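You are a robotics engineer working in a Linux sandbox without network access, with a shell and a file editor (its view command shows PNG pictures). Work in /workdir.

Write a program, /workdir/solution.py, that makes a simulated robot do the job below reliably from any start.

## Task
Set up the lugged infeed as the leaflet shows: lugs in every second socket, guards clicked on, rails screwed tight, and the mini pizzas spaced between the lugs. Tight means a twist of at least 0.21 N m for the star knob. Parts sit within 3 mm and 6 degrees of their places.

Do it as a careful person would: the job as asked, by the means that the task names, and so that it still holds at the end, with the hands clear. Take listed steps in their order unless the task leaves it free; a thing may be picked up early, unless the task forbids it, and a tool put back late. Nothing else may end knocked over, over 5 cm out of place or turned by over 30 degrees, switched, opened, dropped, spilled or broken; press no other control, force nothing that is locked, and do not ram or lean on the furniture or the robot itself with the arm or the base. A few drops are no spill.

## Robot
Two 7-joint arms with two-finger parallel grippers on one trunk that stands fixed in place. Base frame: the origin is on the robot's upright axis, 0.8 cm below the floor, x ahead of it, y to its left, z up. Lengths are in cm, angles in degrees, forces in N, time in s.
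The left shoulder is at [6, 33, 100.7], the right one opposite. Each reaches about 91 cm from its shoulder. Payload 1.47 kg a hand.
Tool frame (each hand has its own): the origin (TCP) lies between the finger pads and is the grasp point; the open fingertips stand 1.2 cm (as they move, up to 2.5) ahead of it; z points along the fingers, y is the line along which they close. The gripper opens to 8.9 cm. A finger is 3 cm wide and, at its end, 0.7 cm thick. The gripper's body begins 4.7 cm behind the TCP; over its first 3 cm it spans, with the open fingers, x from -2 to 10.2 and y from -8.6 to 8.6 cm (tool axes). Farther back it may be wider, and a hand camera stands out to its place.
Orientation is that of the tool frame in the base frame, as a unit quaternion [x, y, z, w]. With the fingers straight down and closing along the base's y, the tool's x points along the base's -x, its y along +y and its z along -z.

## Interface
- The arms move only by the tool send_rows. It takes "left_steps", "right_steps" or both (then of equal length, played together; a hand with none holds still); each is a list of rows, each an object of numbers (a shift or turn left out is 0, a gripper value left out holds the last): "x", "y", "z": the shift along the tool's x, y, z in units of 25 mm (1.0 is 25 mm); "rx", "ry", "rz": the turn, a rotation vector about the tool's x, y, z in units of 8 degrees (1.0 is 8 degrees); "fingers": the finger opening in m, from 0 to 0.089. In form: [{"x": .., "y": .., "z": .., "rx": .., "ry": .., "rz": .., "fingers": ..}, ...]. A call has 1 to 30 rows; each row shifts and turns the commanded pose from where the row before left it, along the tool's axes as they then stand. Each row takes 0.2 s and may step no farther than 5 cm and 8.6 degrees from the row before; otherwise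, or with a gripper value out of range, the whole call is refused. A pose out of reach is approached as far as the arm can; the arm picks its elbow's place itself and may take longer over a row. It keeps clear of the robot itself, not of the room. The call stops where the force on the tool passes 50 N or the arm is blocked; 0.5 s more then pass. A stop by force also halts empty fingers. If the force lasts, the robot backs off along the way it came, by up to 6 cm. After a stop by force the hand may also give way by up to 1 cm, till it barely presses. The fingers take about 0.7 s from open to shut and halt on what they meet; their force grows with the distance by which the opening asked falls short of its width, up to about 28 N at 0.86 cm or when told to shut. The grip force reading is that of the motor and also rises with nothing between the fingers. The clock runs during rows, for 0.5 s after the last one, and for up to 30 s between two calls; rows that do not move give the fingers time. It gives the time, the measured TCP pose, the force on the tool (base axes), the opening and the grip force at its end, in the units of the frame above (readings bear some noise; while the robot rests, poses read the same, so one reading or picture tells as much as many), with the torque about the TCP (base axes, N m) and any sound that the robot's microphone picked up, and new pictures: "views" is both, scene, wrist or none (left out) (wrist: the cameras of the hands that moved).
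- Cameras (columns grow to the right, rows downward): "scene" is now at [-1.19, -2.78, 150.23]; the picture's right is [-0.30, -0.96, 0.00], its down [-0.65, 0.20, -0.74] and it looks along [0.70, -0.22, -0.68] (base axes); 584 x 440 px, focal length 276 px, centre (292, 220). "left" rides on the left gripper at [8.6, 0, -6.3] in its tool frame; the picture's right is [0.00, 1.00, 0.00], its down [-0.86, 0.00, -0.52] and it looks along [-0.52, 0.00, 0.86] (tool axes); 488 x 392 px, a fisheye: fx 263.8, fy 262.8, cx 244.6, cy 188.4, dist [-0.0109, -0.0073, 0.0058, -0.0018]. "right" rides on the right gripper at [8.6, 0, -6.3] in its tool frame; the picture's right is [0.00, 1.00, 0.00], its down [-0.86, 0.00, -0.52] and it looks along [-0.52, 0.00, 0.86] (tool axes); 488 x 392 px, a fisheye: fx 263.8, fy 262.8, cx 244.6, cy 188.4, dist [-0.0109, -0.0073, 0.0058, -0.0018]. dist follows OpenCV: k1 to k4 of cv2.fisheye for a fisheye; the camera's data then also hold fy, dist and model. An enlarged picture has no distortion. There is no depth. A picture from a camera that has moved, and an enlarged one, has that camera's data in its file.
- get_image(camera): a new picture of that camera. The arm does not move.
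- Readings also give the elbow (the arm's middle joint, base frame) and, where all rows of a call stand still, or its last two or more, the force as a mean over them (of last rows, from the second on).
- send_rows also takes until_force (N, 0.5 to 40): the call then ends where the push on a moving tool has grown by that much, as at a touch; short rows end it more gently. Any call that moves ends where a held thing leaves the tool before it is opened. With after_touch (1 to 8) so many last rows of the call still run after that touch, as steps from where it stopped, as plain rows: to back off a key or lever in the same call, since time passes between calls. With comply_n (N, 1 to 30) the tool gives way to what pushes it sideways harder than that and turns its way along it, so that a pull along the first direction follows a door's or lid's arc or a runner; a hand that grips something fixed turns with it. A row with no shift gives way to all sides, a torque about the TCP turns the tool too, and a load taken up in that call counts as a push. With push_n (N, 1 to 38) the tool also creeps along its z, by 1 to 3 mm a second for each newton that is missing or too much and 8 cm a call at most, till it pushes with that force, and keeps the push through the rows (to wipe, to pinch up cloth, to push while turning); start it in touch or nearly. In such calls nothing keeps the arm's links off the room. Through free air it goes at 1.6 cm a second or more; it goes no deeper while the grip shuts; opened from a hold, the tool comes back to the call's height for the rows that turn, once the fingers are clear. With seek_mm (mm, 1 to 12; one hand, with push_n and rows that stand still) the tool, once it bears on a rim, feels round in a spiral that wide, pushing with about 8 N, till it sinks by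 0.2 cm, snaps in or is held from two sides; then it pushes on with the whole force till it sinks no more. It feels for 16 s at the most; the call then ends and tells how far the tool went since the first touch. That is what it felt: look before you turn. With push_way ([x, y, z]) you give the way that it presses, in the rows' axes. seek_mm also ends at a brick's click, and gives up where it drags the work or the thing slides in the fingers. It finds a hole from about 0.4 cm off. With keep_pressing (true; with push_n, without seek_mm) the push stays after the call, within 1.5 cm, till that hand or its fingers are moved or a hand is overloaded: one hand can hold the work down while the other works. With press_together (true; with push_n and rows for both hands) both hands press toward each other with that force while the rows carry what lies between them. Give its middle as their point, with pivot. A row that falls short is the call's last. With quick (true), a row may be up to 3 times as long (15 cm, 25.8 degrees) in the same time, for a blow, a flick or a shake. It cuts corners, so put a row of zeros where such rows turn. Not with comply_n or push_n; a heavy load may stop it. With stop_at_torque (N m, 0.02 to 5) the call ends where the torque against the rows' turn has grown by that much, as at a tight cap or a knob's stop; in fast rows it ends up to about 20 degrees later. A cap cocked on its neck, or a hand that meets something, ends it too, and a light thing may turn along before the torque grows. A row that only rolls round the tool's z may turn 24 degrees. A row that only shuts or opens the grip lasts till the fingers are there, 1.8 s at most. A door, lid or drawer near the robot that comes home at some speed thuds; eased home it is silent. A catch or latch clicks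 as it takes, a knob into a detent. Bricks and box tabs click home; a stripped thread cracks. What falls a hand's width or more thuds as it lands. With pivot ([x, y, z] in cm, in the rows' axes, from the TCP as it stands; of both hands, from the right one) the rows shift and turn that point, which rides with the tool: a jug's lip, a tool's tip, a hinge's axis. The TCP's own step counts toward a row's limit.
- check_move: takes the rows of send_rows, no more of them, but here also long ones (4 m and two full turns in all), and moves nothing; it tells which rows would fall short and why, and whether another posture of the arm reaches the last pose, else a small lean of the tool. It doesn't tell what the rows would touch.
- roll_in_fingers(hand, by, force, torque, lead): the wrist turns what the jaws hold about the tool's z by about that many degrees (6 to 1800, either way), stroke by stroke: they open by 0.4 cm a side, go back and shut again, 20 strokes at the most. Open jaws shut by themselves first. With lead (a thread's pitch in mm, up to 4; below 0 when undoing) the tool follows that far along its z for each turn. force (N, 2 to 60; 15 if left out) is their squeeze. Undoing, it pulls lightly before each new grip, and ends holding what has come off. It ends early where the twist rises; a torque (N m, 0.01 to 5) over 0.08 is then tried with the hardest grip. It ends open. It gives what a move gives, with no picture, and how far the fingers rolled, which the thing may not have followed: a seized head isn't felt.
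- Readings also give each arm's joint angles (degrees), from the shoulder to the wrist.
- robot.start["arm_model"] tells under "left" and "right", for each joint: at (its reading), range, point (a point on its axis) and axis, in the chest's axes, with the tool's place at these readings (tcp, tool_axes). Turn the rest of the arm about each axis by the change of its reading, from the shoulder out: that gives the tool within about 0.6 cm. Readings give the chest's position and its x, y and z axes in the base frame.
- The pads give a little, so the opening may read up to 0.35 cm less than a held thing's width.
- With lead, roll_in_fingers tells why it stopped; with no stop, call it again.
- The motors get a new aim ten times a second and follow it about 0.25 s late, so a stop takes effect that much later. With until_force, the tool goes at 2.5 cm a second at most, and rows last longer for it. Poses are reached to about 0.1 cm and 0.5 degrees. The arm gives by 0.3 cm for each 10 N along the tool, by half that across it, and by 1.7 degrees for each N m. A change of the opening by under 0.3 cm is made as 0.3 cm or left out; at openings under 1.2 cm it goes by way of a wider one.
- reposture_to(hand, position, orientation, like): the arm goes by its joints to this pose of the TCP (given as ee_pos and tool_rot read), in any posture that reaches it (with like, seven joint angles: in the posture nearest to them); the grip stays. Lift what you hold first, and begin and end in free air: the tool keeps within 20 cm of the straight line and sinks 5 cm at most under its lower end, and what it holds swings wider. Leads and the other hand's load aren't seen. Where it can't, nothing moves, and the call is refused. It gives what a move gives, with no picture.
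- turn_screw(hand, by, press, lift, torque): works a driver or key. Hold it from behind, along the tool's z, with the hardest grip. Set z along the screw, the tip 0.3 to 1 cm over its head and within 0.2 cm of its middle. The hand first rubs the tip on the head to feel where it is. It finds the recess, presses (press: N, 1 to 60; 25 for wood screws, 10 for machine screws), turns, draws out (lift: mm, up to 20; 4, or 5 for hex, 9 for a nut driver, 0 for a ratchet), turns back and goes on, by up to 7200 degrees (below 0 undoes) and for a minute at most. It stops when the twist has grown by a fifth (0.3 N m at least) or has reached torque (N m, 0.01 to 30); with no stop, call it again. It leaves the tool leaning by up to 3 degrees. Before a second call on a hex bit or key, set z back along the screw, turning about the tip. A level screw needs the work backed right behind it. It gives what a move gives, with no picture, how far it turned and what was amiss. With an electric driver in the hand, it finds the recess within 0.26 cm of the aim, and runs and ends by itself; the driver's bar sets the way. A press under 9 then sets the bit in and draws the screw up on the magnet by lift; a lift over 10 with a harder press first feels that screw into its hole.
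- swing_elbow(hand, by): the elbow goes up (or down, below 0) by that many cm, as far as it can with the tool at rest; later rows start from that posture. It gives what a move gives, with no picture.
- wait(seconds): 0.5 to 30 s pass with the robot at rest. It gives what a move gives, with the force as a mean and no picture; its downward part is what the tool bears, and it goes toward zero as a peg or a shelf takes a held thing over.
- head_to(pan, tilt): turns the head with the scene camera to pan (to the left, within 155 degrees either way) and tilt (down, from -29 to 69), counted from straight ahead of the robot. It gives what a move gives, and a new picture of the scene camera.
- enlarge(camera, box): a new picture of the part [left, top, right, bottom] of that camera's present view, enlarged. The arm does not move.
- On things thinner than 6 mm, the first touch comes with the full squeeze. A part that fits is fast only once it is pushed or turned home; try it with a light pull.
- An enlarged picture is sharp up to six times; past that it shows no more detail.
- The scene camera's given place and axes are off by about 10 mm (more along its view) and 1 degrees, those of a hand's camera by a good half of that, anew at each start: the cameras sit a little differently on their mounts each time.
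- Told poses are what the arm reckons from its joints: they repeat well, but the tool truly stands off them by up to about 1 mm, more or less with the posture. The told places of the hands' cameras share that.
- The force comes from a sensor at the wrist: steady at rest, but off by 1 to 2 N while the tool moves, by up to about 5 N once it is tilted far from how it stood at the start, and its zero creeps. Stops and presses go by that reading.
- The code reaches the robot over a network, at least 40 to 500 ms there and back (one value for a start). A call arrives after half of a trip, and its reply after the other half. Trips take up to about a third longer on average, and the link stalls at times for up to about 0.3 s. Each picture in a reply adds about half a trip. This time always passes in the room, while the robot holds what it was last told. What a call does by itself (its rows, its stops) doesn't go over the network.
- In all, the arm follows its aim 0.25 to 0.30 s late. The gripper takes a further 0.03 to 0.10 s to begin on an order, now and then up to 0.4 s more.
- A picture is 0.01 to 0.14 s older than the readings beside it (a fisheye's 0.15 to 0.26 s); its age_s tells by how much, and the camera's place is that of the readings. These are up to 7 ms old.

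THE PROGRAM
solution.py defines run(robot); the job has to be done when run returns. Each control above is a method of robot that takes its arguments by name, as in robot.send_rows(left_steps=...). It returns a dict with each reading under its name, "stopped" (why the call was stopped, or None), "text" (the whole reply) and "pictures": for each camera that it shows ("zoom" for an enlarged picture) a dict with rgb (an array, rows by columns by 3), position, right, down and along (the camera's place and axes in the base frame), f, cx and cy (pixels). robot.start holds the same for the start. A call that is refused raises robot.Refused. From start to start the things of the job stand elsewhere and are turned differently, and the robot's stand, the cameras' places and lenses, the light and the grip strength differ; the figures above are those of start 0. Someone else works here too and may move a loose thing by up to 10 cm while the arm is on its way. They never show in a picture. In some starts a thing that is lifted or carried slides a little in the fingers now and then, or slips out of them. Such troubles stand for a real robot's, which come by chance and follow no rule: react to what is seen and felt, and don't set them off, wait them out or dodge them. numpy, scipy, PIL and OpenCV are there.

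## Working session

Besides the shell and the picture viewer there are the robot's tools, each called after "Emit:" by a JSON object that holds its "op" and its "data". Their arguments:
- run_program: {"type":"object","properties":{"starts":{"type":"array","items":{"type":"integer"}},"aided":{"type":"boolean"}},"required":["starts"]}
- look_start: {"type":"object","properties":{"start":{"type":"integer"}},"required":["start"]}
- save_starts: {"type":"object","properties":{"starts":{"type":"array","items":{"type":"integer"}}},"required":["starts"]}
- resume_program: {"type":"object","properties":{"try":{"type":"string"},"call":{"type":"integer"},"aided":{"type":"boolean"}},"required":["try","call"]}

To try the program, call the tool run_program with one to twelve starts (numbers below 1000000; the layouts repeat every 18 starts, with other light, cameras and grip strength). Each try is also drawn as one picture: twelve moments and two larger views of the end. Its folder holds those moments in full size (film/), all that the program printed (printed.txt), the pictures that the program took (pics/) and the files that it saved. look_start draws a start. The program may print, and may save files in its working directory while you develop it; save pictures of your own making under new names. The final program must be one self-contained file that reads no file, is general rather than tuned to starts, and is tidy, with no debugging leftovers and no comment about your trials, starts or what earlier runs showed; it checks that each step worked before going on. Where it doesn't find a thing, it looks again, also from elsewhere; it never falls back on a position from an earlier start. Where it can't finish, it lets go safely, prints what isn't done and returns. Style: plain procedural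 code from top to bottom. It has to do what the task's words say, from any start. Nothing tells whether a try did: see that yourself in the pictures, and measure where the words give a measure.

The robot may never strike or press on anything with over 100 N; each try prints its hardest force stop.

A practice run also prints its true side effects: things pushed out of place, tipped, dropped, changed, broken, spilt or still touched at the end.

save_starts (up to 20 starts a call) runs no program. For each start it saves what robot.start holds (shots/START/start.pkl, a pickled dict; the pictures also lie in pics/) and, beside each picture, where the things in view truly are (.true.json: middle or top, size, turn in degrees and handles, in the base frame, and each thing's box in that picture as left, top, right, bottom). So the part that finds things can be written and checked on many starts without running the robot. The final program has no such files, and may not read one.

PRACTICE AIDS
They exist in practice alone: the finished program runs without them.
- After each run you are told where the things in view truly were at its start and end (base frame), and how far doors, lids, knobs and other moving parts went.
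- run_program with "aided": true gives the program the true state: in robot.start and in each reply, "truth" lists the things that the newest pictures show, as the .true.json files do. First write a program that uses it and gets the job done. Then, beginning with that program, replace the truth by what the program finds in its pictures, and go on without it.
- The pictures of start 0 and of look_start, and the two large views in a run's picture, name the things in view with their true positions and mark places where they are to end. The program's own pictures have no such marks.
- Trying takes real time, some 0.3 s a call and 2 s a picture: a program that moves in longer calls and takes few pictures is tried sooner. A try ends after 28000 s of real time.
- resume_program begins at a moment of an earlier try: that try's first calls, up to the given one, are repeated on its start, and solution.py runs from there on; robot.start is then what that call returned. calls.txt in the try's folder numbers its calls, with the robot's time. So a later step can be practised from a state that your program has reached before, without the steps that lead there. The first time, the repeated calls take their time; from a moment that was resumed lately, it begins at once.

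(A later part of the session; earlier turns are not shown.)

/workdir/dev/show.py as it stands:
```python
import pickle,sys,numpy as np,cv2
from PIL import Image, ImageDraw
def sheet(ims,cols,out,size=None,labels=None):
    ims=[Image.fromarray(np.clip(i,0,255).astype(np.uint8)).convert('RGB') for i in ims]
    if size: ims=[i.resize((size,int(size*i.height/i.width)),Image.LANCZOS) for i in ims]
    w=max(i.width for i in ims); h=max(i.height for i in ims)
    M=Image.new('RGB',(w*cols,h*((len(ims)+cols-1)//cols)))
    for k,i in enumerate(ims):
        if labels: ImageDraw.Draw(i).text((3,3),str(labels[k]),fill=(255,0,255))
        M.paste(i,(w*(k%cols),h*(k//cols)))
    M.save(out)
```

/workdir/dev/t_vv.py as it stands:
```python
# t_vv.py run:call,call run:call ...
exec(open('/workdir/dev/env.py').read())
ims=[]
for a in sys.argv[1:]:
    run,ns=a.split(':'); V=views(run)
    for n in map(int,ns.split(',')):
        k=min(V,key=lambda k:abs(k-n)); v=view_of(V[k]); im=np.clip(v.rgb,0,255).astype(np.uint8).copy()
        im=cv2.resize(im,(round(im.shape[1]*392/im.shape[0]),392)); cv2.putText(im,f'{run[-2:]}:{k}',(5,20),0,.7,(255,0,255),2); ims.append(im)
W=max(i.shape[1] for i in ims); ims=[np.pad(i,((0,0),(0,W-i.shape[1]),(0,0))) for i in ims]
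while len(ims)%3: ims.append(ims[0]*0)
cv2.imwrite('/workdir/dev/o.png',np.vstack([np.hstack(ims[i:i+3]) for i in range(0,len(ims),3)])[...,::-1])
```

```bash
cd /workdir && cat src/a_base.py
```

```text
"""Sets up the lugged infeed: lugs, guards, rails with their star knobs, then the pizzas.

Lengths are in cm, angles in degrees, poses are 4 x 4 matrices in the base frame.
The bed frame lies on top of the middle socket: x along the chain, y away from the robot.
A part's frame lies in the middle of its foot, with z up when it stands as it is fitted.
"""
import re
from contextlib import suppress
from functools import cache
from itertools import product
from types import SimpleNamespace

import cv2
import numpy as np
from numpy.linalg import inv, norm
from scipy import ndimage
from scipy.optimize import least_squares
from scipy.spatial import Delaunay
from scipy.spatial.transform import Rotation

# The infeed, in the bed frame.
WORK_HEIGHT = 80.0
TABLE_COLOUR = np.array([92.0, 101.0, 110.0])
TABLE_Z, TABLE_EDGE, FRONT_Y = -4.7, -21.0, -14.0
DECK_Z = 0.3
LUG_SEAT = -1.4
BED_HALF = (31.1, 8.45)
SOCKET_XS = np.arange(-25.0, 26.0, 5.0)
BLOCK_X = 28.9
STUD_X, STUD_Y, STUD_TOP = 15.0, 6.55, 1.6
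RAIL_Y = 3.75
HOVER, CARRY_HEIGHT, SWING_HEIGHT = 4.0, 4.8, 9.5
KNOB_SEAT, KNOB_TRAVEL, THREAD_PITCH = 0.72, 0.75, 0.125
SNUG, TIGHT = 0.24, 0.36
TRAY_Z, BOARD_Z = TABLE_Z + 2.0, TABLE_Z + 0.8
PIZZA_GRIP = 4.65

# The robot.
SHOULDERS = {"left": (6.0, 33.0, 100.7), "right": (6.0, -33.0, 100.7)}
UPPER_ARM, FOREARM, WRIST_BACK, WRIST_SIDE = 29.77, 35.12, 24.7, 7.6
MAX_STRETCH = 64.0
FULL_OPENING = 8.9
UP = np.array([0.0, 0.0, 1.0])


class Mishap(Exception):
    """One attempt went wrong; another may work."""


class Unfinished(Exception):
    """A step of the job could not be done."""


# ---------------------------------------------------------------- poses

def wrap(angle, period=360.0):
    return (angle + period / 2) % period - period / 2


def frame(position=(0, 0, 0), turn=(0, 0, 0)):
    """The pose at a position, turned by a rotation vector."""
    pose = np.eye(4)
    pose[:3, :3] = cv2.Rodrigues(np.radians(np.array(turn, float)))[0]
    pose[:3, 3] = position
    return pose


def upright(position, yaw=0.0):
    return frame(position, (0, 0, yaw))


def shifted(pose, shift):
    return frame(shift) @ pose


def raised(pose, height):
    return shifted(pose, height * UP)


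def turned(pose, turn, about):
    """The pose turned by a rotation vector (base axes) about a point."""
    return frame(about, turn) @ frame(-np.asarray(about)) @ pose


def apply(pose, points):
    return np.asarray(points, float) @ pose[:3, :3].T + pose[:3, 3]


def turn_of(pose):
    return Rotation.from_matrix(pose[:3, :3]).as_rotvec(degrees=True)


def bearing(vector):
    return np.degrees(np.arctan2(vector[1], vector[0]))


def yaw_of(pose):
    return bearing(pose[:3, 0])


def tilt_of(pose):
    return np.degrees(np.arccos(np.clip(pose[2, 2], -1, 1)))


def lean(tilt, toward):
    """The rotation vector that swings hanging fingers out toward a bearing."""
    return tilt * np.array([np.sin(np.radians(toward)), -np.cos(np.radians(toward)), 0.0])


def tool_pose(position, heading, swing=(0, 0, 0)):
    """Fingers down, with the camera side toward the heading, then swung."""
    return frame(position, swing) @ upright((0, 0, 0), heading) @ np.diag([1.0, -1.0, -1.0, 1.0])


def heading_and_swing(pose):
    axis = np.cross(-UP, pose[:3, 2])
    swing = axis / max(norm(axis), 1e-9) * np.degrees(np.arctan2(norm(axis), -pose[2, 2]))
    return yaw_of(frame(turn=-swing) @ pose), swing


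def box(x, y, z):
    """The corners of a box; a single number is a half width."""
    return np.array(list(product(*[(-s, s) if np.isscalar(s) else s for s in (x, y, z)])), float)


# ---------------------------------------------------------------- moving an arm

def make_arm(robot, name):
    arm = SimpleNamespace(robot=robot, name=name, shoulder=np.array(SHOULDERS[name]),
                          lens=robot.start["pictures"][name], mount=np.eye(4), parked=False)
    arm.gain = np.ones(3)
    arm.side = 1 if name == "right" else -1
    arm.sounds, arm.width = "", None
    take_readings(arm, robot.start)
    arm.aim = arm.pose
    arm.camera = inv(arm.pose) @ told_pose(arm.lens)
    return arm


def take_readings(arm, reply):
    turn = Rotation.from_quat(reply[arm.name + "_tool_rot"]).as_rotvec(degrees=True)
    arm.pose = frame(reply[arm.name + "_ee_pos"], turn)
    arm.force = np.array(reply[arm.name + "_wrist_force"])
    arm.torque = np.array(reply[arm.name + "_torque"])
    arm.opening = reply[arm.name + "_opening"]
    arm.squeeze = reply[arm.name + "_grip_force"]
    arm.joints = reply[arm.name + "_joint angles"]
    arm.stopped = reply["stopped"]
    arm.sounds += "".join(row for row in reply["text"].splitlines() if row.startswith("heard"))


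def tip_ahead(opening):
    """How far the fingertips stand ahead of the TCP."""
    return np.sqrt(5.5 ** 2 - (opening / 2 - 0.9) ** 2) - 3.0


def outward(arm, point):
    return bearing(point - arm.shoulder)


def stretch(arm, pose):
    """The least distance from shoulder to wrist with the tool at this pose."""
    to_wrist = apply(pose, (0, 0, -WRIST_BACK)) - arm.shoulder
    along = to_wrist @ pose[:3, 2]
    return np.hypot(along, norm(to_wrist - along * pose[:3, 2]) - WRIST_SIDE)


def reaches(arm, *poses):
    return all(stretch(arm, pose) <= MAX_STRETCH for pose in poses)


def within_reach(arm, pose):
    """The pose, leant outward as little as the arm needs to get there."""
    position = pose[:3, 3]
    options = [turned(pose, lean(tilt, outward(arm, position)), position) for tilt in range(60)]
    return min(options, key=lambda option: max(stretch(arm, option), MAX_STRETCH + 0.1))


def fingertips_on(arm, point, opening):
    """The most upright pose of the tool that has the lowest edges of the pads on a point."""
    tool = within_reach(arm, tool_pose(point + HOVER * UP, outward(arm, point)))
    corners = apply(tool, np.concatenate(gripper_solids(opening)[:2]))
    return shifted(tool, point - corners[corners[:, 2] < corners[:, 2].min() + 0.03].mean(0))


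def line(start, end, step=3.5, spin=None):
    """Poses in steps of a row from one pose to another; spin is the change of heading."""
    (heading, swing), (last_heading, last_swing) = heading_and_swing(start), heading_and_swing(end)
    spin = wrap(last_heading - heading) if spin is None else spin
    way = end[:3, 3] - start[:3, 3]
    turn_step = 8.3 if norm([way, swing, last_swing]) > 1e-6 else 23.9
    turn = abs(spin) + norm(last_swing - swing)
    count = int(np.ceil(max(1, norm(way) / step, turn / turn_step)))
    return [tool_pose(start[:3, 3] + t * way, heading + t * spin, swing + t * (last_swing - swing))
            for t in np.arange(1, count + 1) / count]


def holds(arm):
    """Whether the part that the hand took is still between its fingers."""
    return arm.width is not None and abs(arm.opening - arm.width) < 0.7 and arm.squeeze > 0.8


def check_hold(arm):
    if arm.width is not None and not holds(arm):
        raise Mishap("the part is not in the fingers")


def send(arm, poses, opening=None, **options):
    """Drives the tool through the poses, a row each. False if the arm was stopped."""
    path = [arm.aim] + poses[:30]
    steps = [inv(a) @ b for a, b in zip(path, path[1:])]
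    rows = [dict(zip(("x", "y", "z", "rx", "ry", "rz"),
                     np.r_[step[:3, 3] / 2.5, turn_of(step) / 8].round(6).tolist()))
            for step in steps]
    if opening is not None:
        rows[0]["fingers"] = round(float(np.clip(opening, 0, FULL_OPENING)) / 100, 5)
    take_readings(arm, arm.robot.send_rows(**{arm.name + "_steps": rows}, **options))
    arm.parked = False
    arm.aim = arm.pose if arm.stopped or "push_n" in options else path[-1]
    rest = poses[30:]
    if "left the tool" in (arm.stopped or ""):
        # A light grip that settles is also reported as a loss, so the fingers are asked again.
        row = int((re.findall(r"row (\d+)", arm.stopped) or [len(rows)])[0])
        take_readings(arm, arm.robot.wait(seconds=0.5))
        rest = line(arm.aim, poses[row - 1], 0.4) + poses[row:]
    check_hold(arm)
    return not arm.stopped and (not rest or send(arm, rest, **options))


def move(arm, pose, step=3.5, **options):
    return send(arm, line(arm.aim, pose, step), **options)


def grip(arm, opening):
    send(arm, [arm.aim], opening)


def is_at(arm, pose, distance=0.14, angle=0.7):
    miss = inv(pose) @ arm.pose
    return norm(miss[:3, 3]) < distance and norm(turn_of(miss)) < angle


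def settle(arm, pose):
    """Moves to a pose in free air, and makes up for what the arm stays off it."""
    for _ in range(3):
        if not move(arm, pose):
            raise Mishap(arm.stopped)
        if is_at(arm, pose):
            return
        arm.aim = arm.pose
    if not is_at(arm, pose, 0.4, 1.5):
        raise Mishap("the arm did not get there")


def posture(arm, pose):
    """Rough joint angles for a pose, with the elbow straight above the line to the wrist."""
    wrist = apply(pose, (0, 0, -WRIST_BACK)) - arm.shoulder
    fingers = pose[:3, 2] @ upright((0, 0, 0), bearing(wrist))[:3, :3]
    tilt = np.arctan2(fingers[0], -fingers[2])
    up, out = wrist[2] - WRIST_SIDE * np.sin(tilt), norm(wrist[:2]) - WRIST_SIDE * np.cos(tilt)
    span = np.clip(np.hypot(up, out), 10, MAX_STRETCH)
    upper, fore = (np.degrees(np.arccos((a ** 2 + span ** 2 - b ** 2) / (2 * a * span)))
                   for a, b in ((UPPER_ARM, FOREARM), (FOREARM, UPPER_ARM)))
    shoulder, elbow = bearing((up, out)) - upper - 10.2, upper + fore + 23.0
    roll = np.clip(wrap(bearing(wrist) - heading_and_swing(pose)[0]), -170, 170)
    return np.array([arm.side * bearing(wrist), shoulder, 0, elbow, 0,
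                     180 - np.degrees(tilt) - shoulder - elbow, arm.side * roll])


def swing_to(arm, pose):
    """Goes to a pose by the joints, which also brings the elbow back up."""
    take_readings(arm, arm.robot.reposture_to(
        hand=arm.name, position=pose[:3, 3].tolist(), like=posture(arm, pose).tolist(),
        orientation=Rotation.from_matrix(pose[:3, :3]).as_quat().tolist()))
    arm.parked = False
    arm.aim = pose if is_at(arm, pose) else arm.pose
    if arm.stopped:
        raise Mishap(arm.stopped)


def wrist_spin(arm, pose):
    """The change of heading toward a pose that keeps the last joint inside its range."""
    ways = [outward(arm, end[:3, 3]) for end in (arm.aim, pose)]
    rolls = [wrap(heading_and_swing(end)[0] - way) for end, way in zip((arm.aim, pose), ways)]
    spin = rolls[1] - rolls[0] + wrap(ways[1] - ways[0])
    return wrap(spin) if abs(wrap(spin)) < 20 else spin


def lifted(arm, pose, height):
    """The pose raised until all of the gripper is this high over the sockets."""
    lowest = apply(pose, np.concatenate(gripper_solids(3.0)))[:, 2].min()
    return raised(pose, max(0.0, arm.bed[2, 3] + height - lowest))


def follow(arm, corners):
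    """Goes along the corners of a way; an arm that gets out of shape is set right higher up."""
    way = [arm.aim] + [within_reach(arm, corner) for corner in corners]
    if not send(arm, [row for a, b in zip(way, way[1:]) for row in line(a, b)]):
        raise Mishap(arm.stopped)
    if abs(arm.joints[2]) > 50 or not is_at(arm, arm.aim, 1, 3):
        swing_over(arm, way[-1])
    settle(arm, way[-1])


def swing_over(arm, pose):
    """Lifts the hand well clear of the work, and swings it to the same height over a pose."""
    move(arm, within_reach(arm, lifted(arm, arm.aim, SWING_HEIGHT)))
    over = within_reach(arm, lifted(arm, pose, SWING_HEIGHT))
    try:
        swing_to(arm, over)
    except arm.robot.Refused:
        send(arm, line(arm.aim, over, spin=wrist_spin(arm, over)))


def travel(arm, pose, height, step=3.0):
    """Goes straight up, across at a height and down to the pose."""
    start, end = lifted(arm, arm.aim, height), lifted(arm, pose, height)
    follow(arm, line(arm.aim, start, step) + line(start, end, step, wrist_spin(arm, pose)))
    if not is_at(arm, pose):
        settle(arm, pose)


def park(arm):
    """Puts an empty hand out of the way, beside the robot."""
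    if not arm.parked:
        heading = outward(arm, arm.bed[:3, 3]) - 80 * arm.side
        swing_over(arm, tool_pose(apply(upright(arm.shoulder, heading), (48, 0, 0)), heading))
        arm.parked = True


def go(arm, pose, opening):
    """Brings an empty hand to a pose above the work."""
    park(arm.other)
    if not is_at(arm, pose, 15, 30):
        swing_over(arm, pose)
    elif not is_at(arm, pose, 1.5, 30):
        travel(arm, within_reach(arm, lifted(arm, pose, CARRY_HEIGHT)), CARRY_HEIGHT)
    if abs(arm.opening - opening) > 0.2:
        grip(arm, opening)
    if not is_at(arm, pose):
        settle(arm, pose)
```

```bash
cd /workdir && python3 dev/t_vv.py 034_start66:237,241,244,268,291,314 && sed -n 264,274p runs/034_start66/calls.txt | cut -c1-400; cat dev/env.py; grep -n "def gripper_solids" -A22 src/*.py
```

```text
264 448.0 s send_rows
265 450.3 s reposture_to
266 451.4 s send_rows
267 452.7 s send_rows
268 452.8 s enlarge
269 453.8 s send_rows
270 456.4 s send_rows
271 457.6 s send_rows
272 459.1 s send_rows
273 460.3 s send_rows
274 461.6 s send_rows
import sys,glob,pickle,time,json
sys.path.insert(0,'/workdir/dev')
for _f in sorted(glob.glob('/workdir/src/[a-y]_*.py')): exec(compile(open(_f).read(),_f,'exec'))
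from show import sheet
np.set_printoptions(suppress=True,precision=2,linewidth=200)
def fake(d,mount=None):
    return SimpleNamespace(gain=np.ones(3),mount=np.eye(4) if mount is None else mount,camera=d['camera'],opening=d['opening'],name=d['hand'])
def views(run):
    f=open(f'/workdir/runs/{run}/views.pkl','rb'); V={}
    while True:
        try: d=pickle.load(f)
        except EOFError: return V
        V[d['n']]=d
def view_of(d):
    pic=dict(d['pic'],rgb=cv2.imdecode(d['pic']['rgb'],1))
    return hand_view(SimpleNamespace(gain=d['gain'],mount=d['mount'],camera=d['camera'],opening=d['opening']),pic)
def inspections(run,name):
    import re
    L=open(f'/workdir/runs/{run}/log.txt').read().splitlines()
    for i,l in enumerate(L):
        m=re.search(r'inspect \w+ '+name+r'\((\S+),(\S+),(\S+) y(\S+)',l)
        if m:
            t=re.search(r'true \[(.*)\]',L[i+3]) if i+3<len(L) else None
            yield int(l[:4]),upright([float(m[k]) for k in (1,2,3)],float(m[4])),(np.array(t[1].split(),float) if t else None)
def drawn(v,kind,pose,col=(255,0,255)):
    im=np.clip(v.rgb,0,255).astype(np.uint8).copy(); im[v.hidden]=im[v.hidden]//2+np.uint8([0,40,40])
    cv2.drawContours(im,cv2.findContours(np.uint8(silhouette(v,kind.solids,pose)),cv2.RETR_LIST,cv2.CHAIN_APPROX_NONE)[0],-1,col,1); return im
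def true_bed(V):
    b=V[max(V)]['bed']; P={}
    for d in V.values():
        for t in d['truth'] or []:
            l=apply(inv(b),t['centre'])
            if 'lug' in t['name'] and abs(l[1])<.5 and abs(l[2]-.9)<.4 and abs(l[0])<26: P[round(l[0]/5)*5]=t['centre']
    u=np.array(list(P)); A=np.linalg.lstsq(np.c_[np.ones(len(u)),u],np.array(list(P.values())),rcond=None)[0]
    return upright(A[0],bearing(A[1]))
src/b_views.py:5:def gripper_solids(opening):
src/b_views.py-6-    """The gripper's outline as convex pieces in the tool frame; the two pads come first."""
src/b_views.py-7-    half, tip = opening / 2, tip_ahead(opening)
src/b_views.py-8-    finger = [box(1.5, (half, half + 0.7), (tip - 3.5, tip)),
src/b_views.py-9-              box(1.6, (half + 0.3, half + 1.3), (tip - 4.0, tip - 1.1)),
src/b_views.py-10-              np.r_[box(1.8, (half, half + 1.4), (tip - 4.1,)),
src/b_views.py-11-                    box(1.8, (half, half + 3.5), (tip - 6.05,))],
src/b_views.py-12-              box(1.8, (half, 0.72 * half + 5.4), (tip - 7.5, tip - 6.3))]
src/b_views.py-13-    return ([piece * (1, side, 1) for piece in finger for side in (1, -1)]
src/b_views.py-14-            + [box((-2.5, 4.0), 4.9, (-6.0, -4.7)), box((4.0, 10.2), 2.5, (-6.0, -4.7)),
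src/b_views.py-15-               box(4.2, 4.2, (-16.0, -7.7))])
src/b_views.py-16-
src/b_views.py-17-
src/b_views.py-18-def project(view, points, precision=np.float32):
src/b_views.py-19-    """The pixels at which a view shows these points."""
src/b_views.py-20-    lens = view.lens
src/b_views.py-21-    x, y, z = np.moveaxis(apply(inv(view.pose), points), -1, 0)
src/b_views.py-22-    if lens.get("model") == "fisheye":
src/b_views.py-23-        radius = np.hypot(x, y) + 1e-9
src/b_views.py-24-        angle = np.minimum(np.arctan2(radius, z), 1.5)
src/b_views.py-25-        scale = angle * np.polyval([*lens["dist"][::-1], 1], angle ** 2) / radius
src/b_views.py-26-    else:
src/b_views.py-27-        scale = np.sign(lens["f"]) / np.maximum(z * np.sign(lens["f"]), 1e-3)
```

View /workdir/dev/o.png

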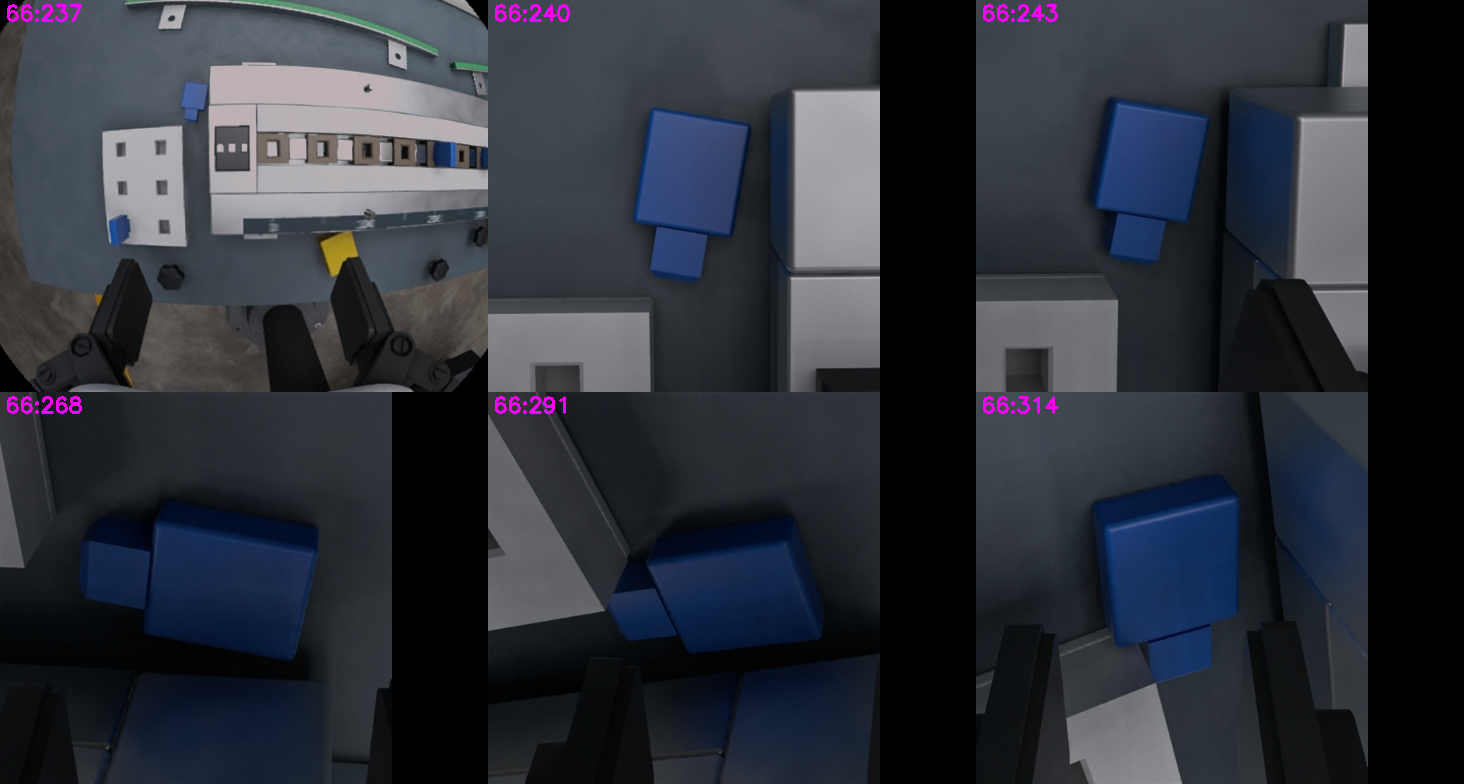

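```bash
cd /workdir && cat dev/t_any.py dev/resume.sh dev/ed.py; cat dev/drops.py; cat src/x_run.py
```

```text
exec(open('/workdir/dev/env.py').read())
_ALL=KINDS+FALLEN
def load(run,n):
    d=pickle.load(open(f'/workdir/runs/{run}/job{n}.pkl','rb')); arms=[SimpleNamespace(**a) for a in d['arms']]
    U=lambda p:p and SimpleNamespace(**dict(p,kind=_ALL[p['kind']]))
    return SimpleNamespace(random=np.random.default_rng(0),hands=arms,arms=[a for n in d['use'] for a in arms if a.name==n],fixtures=d['fixtures'],astray=U(d['astray']),ghosts=[*map(U,d['ghosts'])],parts=[*map(U,d['parts'])])
if __name__=='__main__':
    job=load(*sys.argv[1:3]); print([(f[0][:2,3],f[1]) for f in job.fixtures])
    for p in job.parts:
        if p.stuck:
            for k in range(3):
                t=time.time(); w=any_grasp(job,p); print(p.pose[:3,3],w.cost,time.time()-t)
                if w.cost<np.inf: T=p.pose@w.grasp.pose; print('  ',apply(T,(0,0,2.4)),heading_and_swing(T),w.grasp.opening,clearance(obstacles(job,p),apply(T,gripper_points(w.grasp.opening))))
#!/bin/bash
# resume.sh RUN PKL script [mid]
cd /workdir; python3 - <<P
import pickle,zlib,base64,numpy as np
d=pickle.load(open('runs/$1/$2.pkl','rb'))
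open('/tmp/job.py','w').write('_MID=${4:-0}\n_JOB=%r\n'%base64.b64encode(zlib.compress(pickle.dumps(d))))
P
dev/build.sh /tmp/job.py $3
A,B,C,D,E,F,G,X=('/workdir/src/'+n+'.py' for n in ('a_base','b_views','c_bed','d_parts','e_plan','f_handle','g_rails','x_run')); H='/workdir/dev/hooks.py'
def sub(f,a,b,c=1):
    s=open(f).read(); assert a in s,(f,a); open(f,'w').write(s.replace(a,b) if c==0 else s.replace(a,b,c))
def redef(f,name,text):
    import re
    s=open(f).read(); m=re.search(r'^def '+name+r'\(.*?(?=^\S|\Z)',s[:]+'',re.S|re.M)
    i=m.start(); n=re.search(r'\n\n\n(?=\S)|\n*\Z',s[i:]); j=i+n.start()
    open(f,'w').write(s[:i]+text.strip('\n')+s[j:] if text else s[:i]+s[j:].lstrip('\n'))


_DROPS={'lug':3,'guard':2,'rail':1,'knob':2,'pizza':2}
_P=0.45
def _tolerant(fn):
    def w(job,*a):
        try: return fn(job,*a)
        except Unfinished as e:
            print('FAILED',e); job.parts=[p for p in job.parts if p.fitted or not (p.doubtful or p.stuck or p.kind.righted or on_bed(p.pose))]; job.astray=None
            if a[0] is PIZZA: raise
    return w
fit=_tolerant(fit)


# ---------------------------------------------------------------- the job

def get_ready(job):
    """Finds and measures the infeed, and surveys the parts around it."""
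    bed = find_bed(job.robot, job.hands)
    for arm in job.hands:
        arm.bed = bed
    for arm in job.hands[::-1]:
        if norm((apply(bed, (10 * arm.side, 0, 0)) - arm.shoulder)[:2]) < 80:
            calibrate(arm)
            job.arms.append(arm)
    if not job.arms:
        raise Unfinished("the infeed is out of reach")
    for x, y in LOOKOUTS[6::-1]:
        view, bed = look_down(job, x, y)
        if not job.fixtures:
            note_board(job, view, bed)
        note_parts(job, view, bed)


def fit_lugs(job):
    find(job, LUG, np.eye(4))
    lugs = np.array([part.pose[:3, 3] for part in job.parts if part.kind is LUG])
    middle, half = (lugs.max(0) + lugs.min(0)) / 2, np.ptp(lugs, axis=0)[:2] / 2 + 2.6
    job.fixtures.append((upright(middle), half, 0, TABLE_Z + 2))
    for x in SOCKET_XS[::-2]:
        fit(job, LUG, upright((x, 0, LUG_SEAT)))


def fit_guards(job):
    for x in (BLOCK_X, -BLOCK_X):
        fit(job, GUARD, upright((x, 0, DECK_Z)))


def fit_rails(job):
    """Fits the far rail and the near one, and sees that the far one has stayed on its studs."""
    side = nearest_arm(job, (0, 0, 0)).side
    far, near = (SimpleNamespace(kind=RAIL, pose=upright((x * side, 17, TABLE_Z)), doubtful=False,
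                                 fitted=False, placed=False, lie=None) for x in (25, -25))
    job.parts += [far, near]
    for rail, y, yaw in ((far, RAIL_Y, 180), (near, -RAIL_Y, 0), (far, RAIL_Y, 180)):
        fit_rail(job, rail, upright((0, y, DECK_Z), yaw))


def fit_knobs(job):
    for x, y in product((STUD_X, -STUD_X), (STUD_Y, -STUD_Y)):
        fit(job, KNOB, upright((x, y, KNOB_SEAT)))


def still_at(job, part, goal):
    """Whether a part that only lies in its place is still there; if not, it counts as loose again."""
    arm = nearest_arm(job, goal[:3, 3])
    part.fitted = False
    try:
        inspect(job, arm, part)
        part.fitted = distance(part.pose, goal) < 0.24
    except Mishap as trouble:
        recover(job, arm, part, trouble)
    return part.fitted


def place_pizzas(job):
    """Sets a pizza between each two lugs, the toppings in turn, and looks them all over at the end."""
    goals = [upright((x, 0, DECK_Z)) for x in SOCKET_XS[1::2]]
    pizzas = [None] * len(goals)
    for _ in range(4):
        gaps = [k for k, goal in enumerate(goals) if not (pizzas[k] and still_at(job, pizzas[k], goal))]
        if not gaps:
            return
        for k in gaps:
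            pizzas[k] = fit(job, PIZZA, goals[k], "spinach" if k % 2 else "pepperoni")
    raise Unfinished("the pizzas did not stay in their places")


def run(robot):
    left, right = hands = [make_arm(robot, name) for name in SHOULDERS]
    left.other, right.other = right, left
    job = SimpleNamespace(robot=robot, hands=hands, arms=[], parts=[], fixtures=[], ghosts=[],
                          astray=None, random=np.random.default_rng(0))
    steps = {"lugs": fit_lugs, "guards": fit_guards, "rails": fit_rails,
             "star knobs": fit_knobs, "pizzas": place_pizzas}
    try:
        get_ready(job)
        for name in list(steps):
            steps[name](job)
            del steps[name]
        print("The infeed is set up.")
    except (Unfinished, Mishap, robot.Refused) as trouble:
        print(f"Stopped, since {trouble}. Not done: {', '.join(steps)}.")
    for arm in hands:
        with suppress(Mishap, robot.Refused):
            if not arm.parked:
                set_down(arm)
                park(arm)
```

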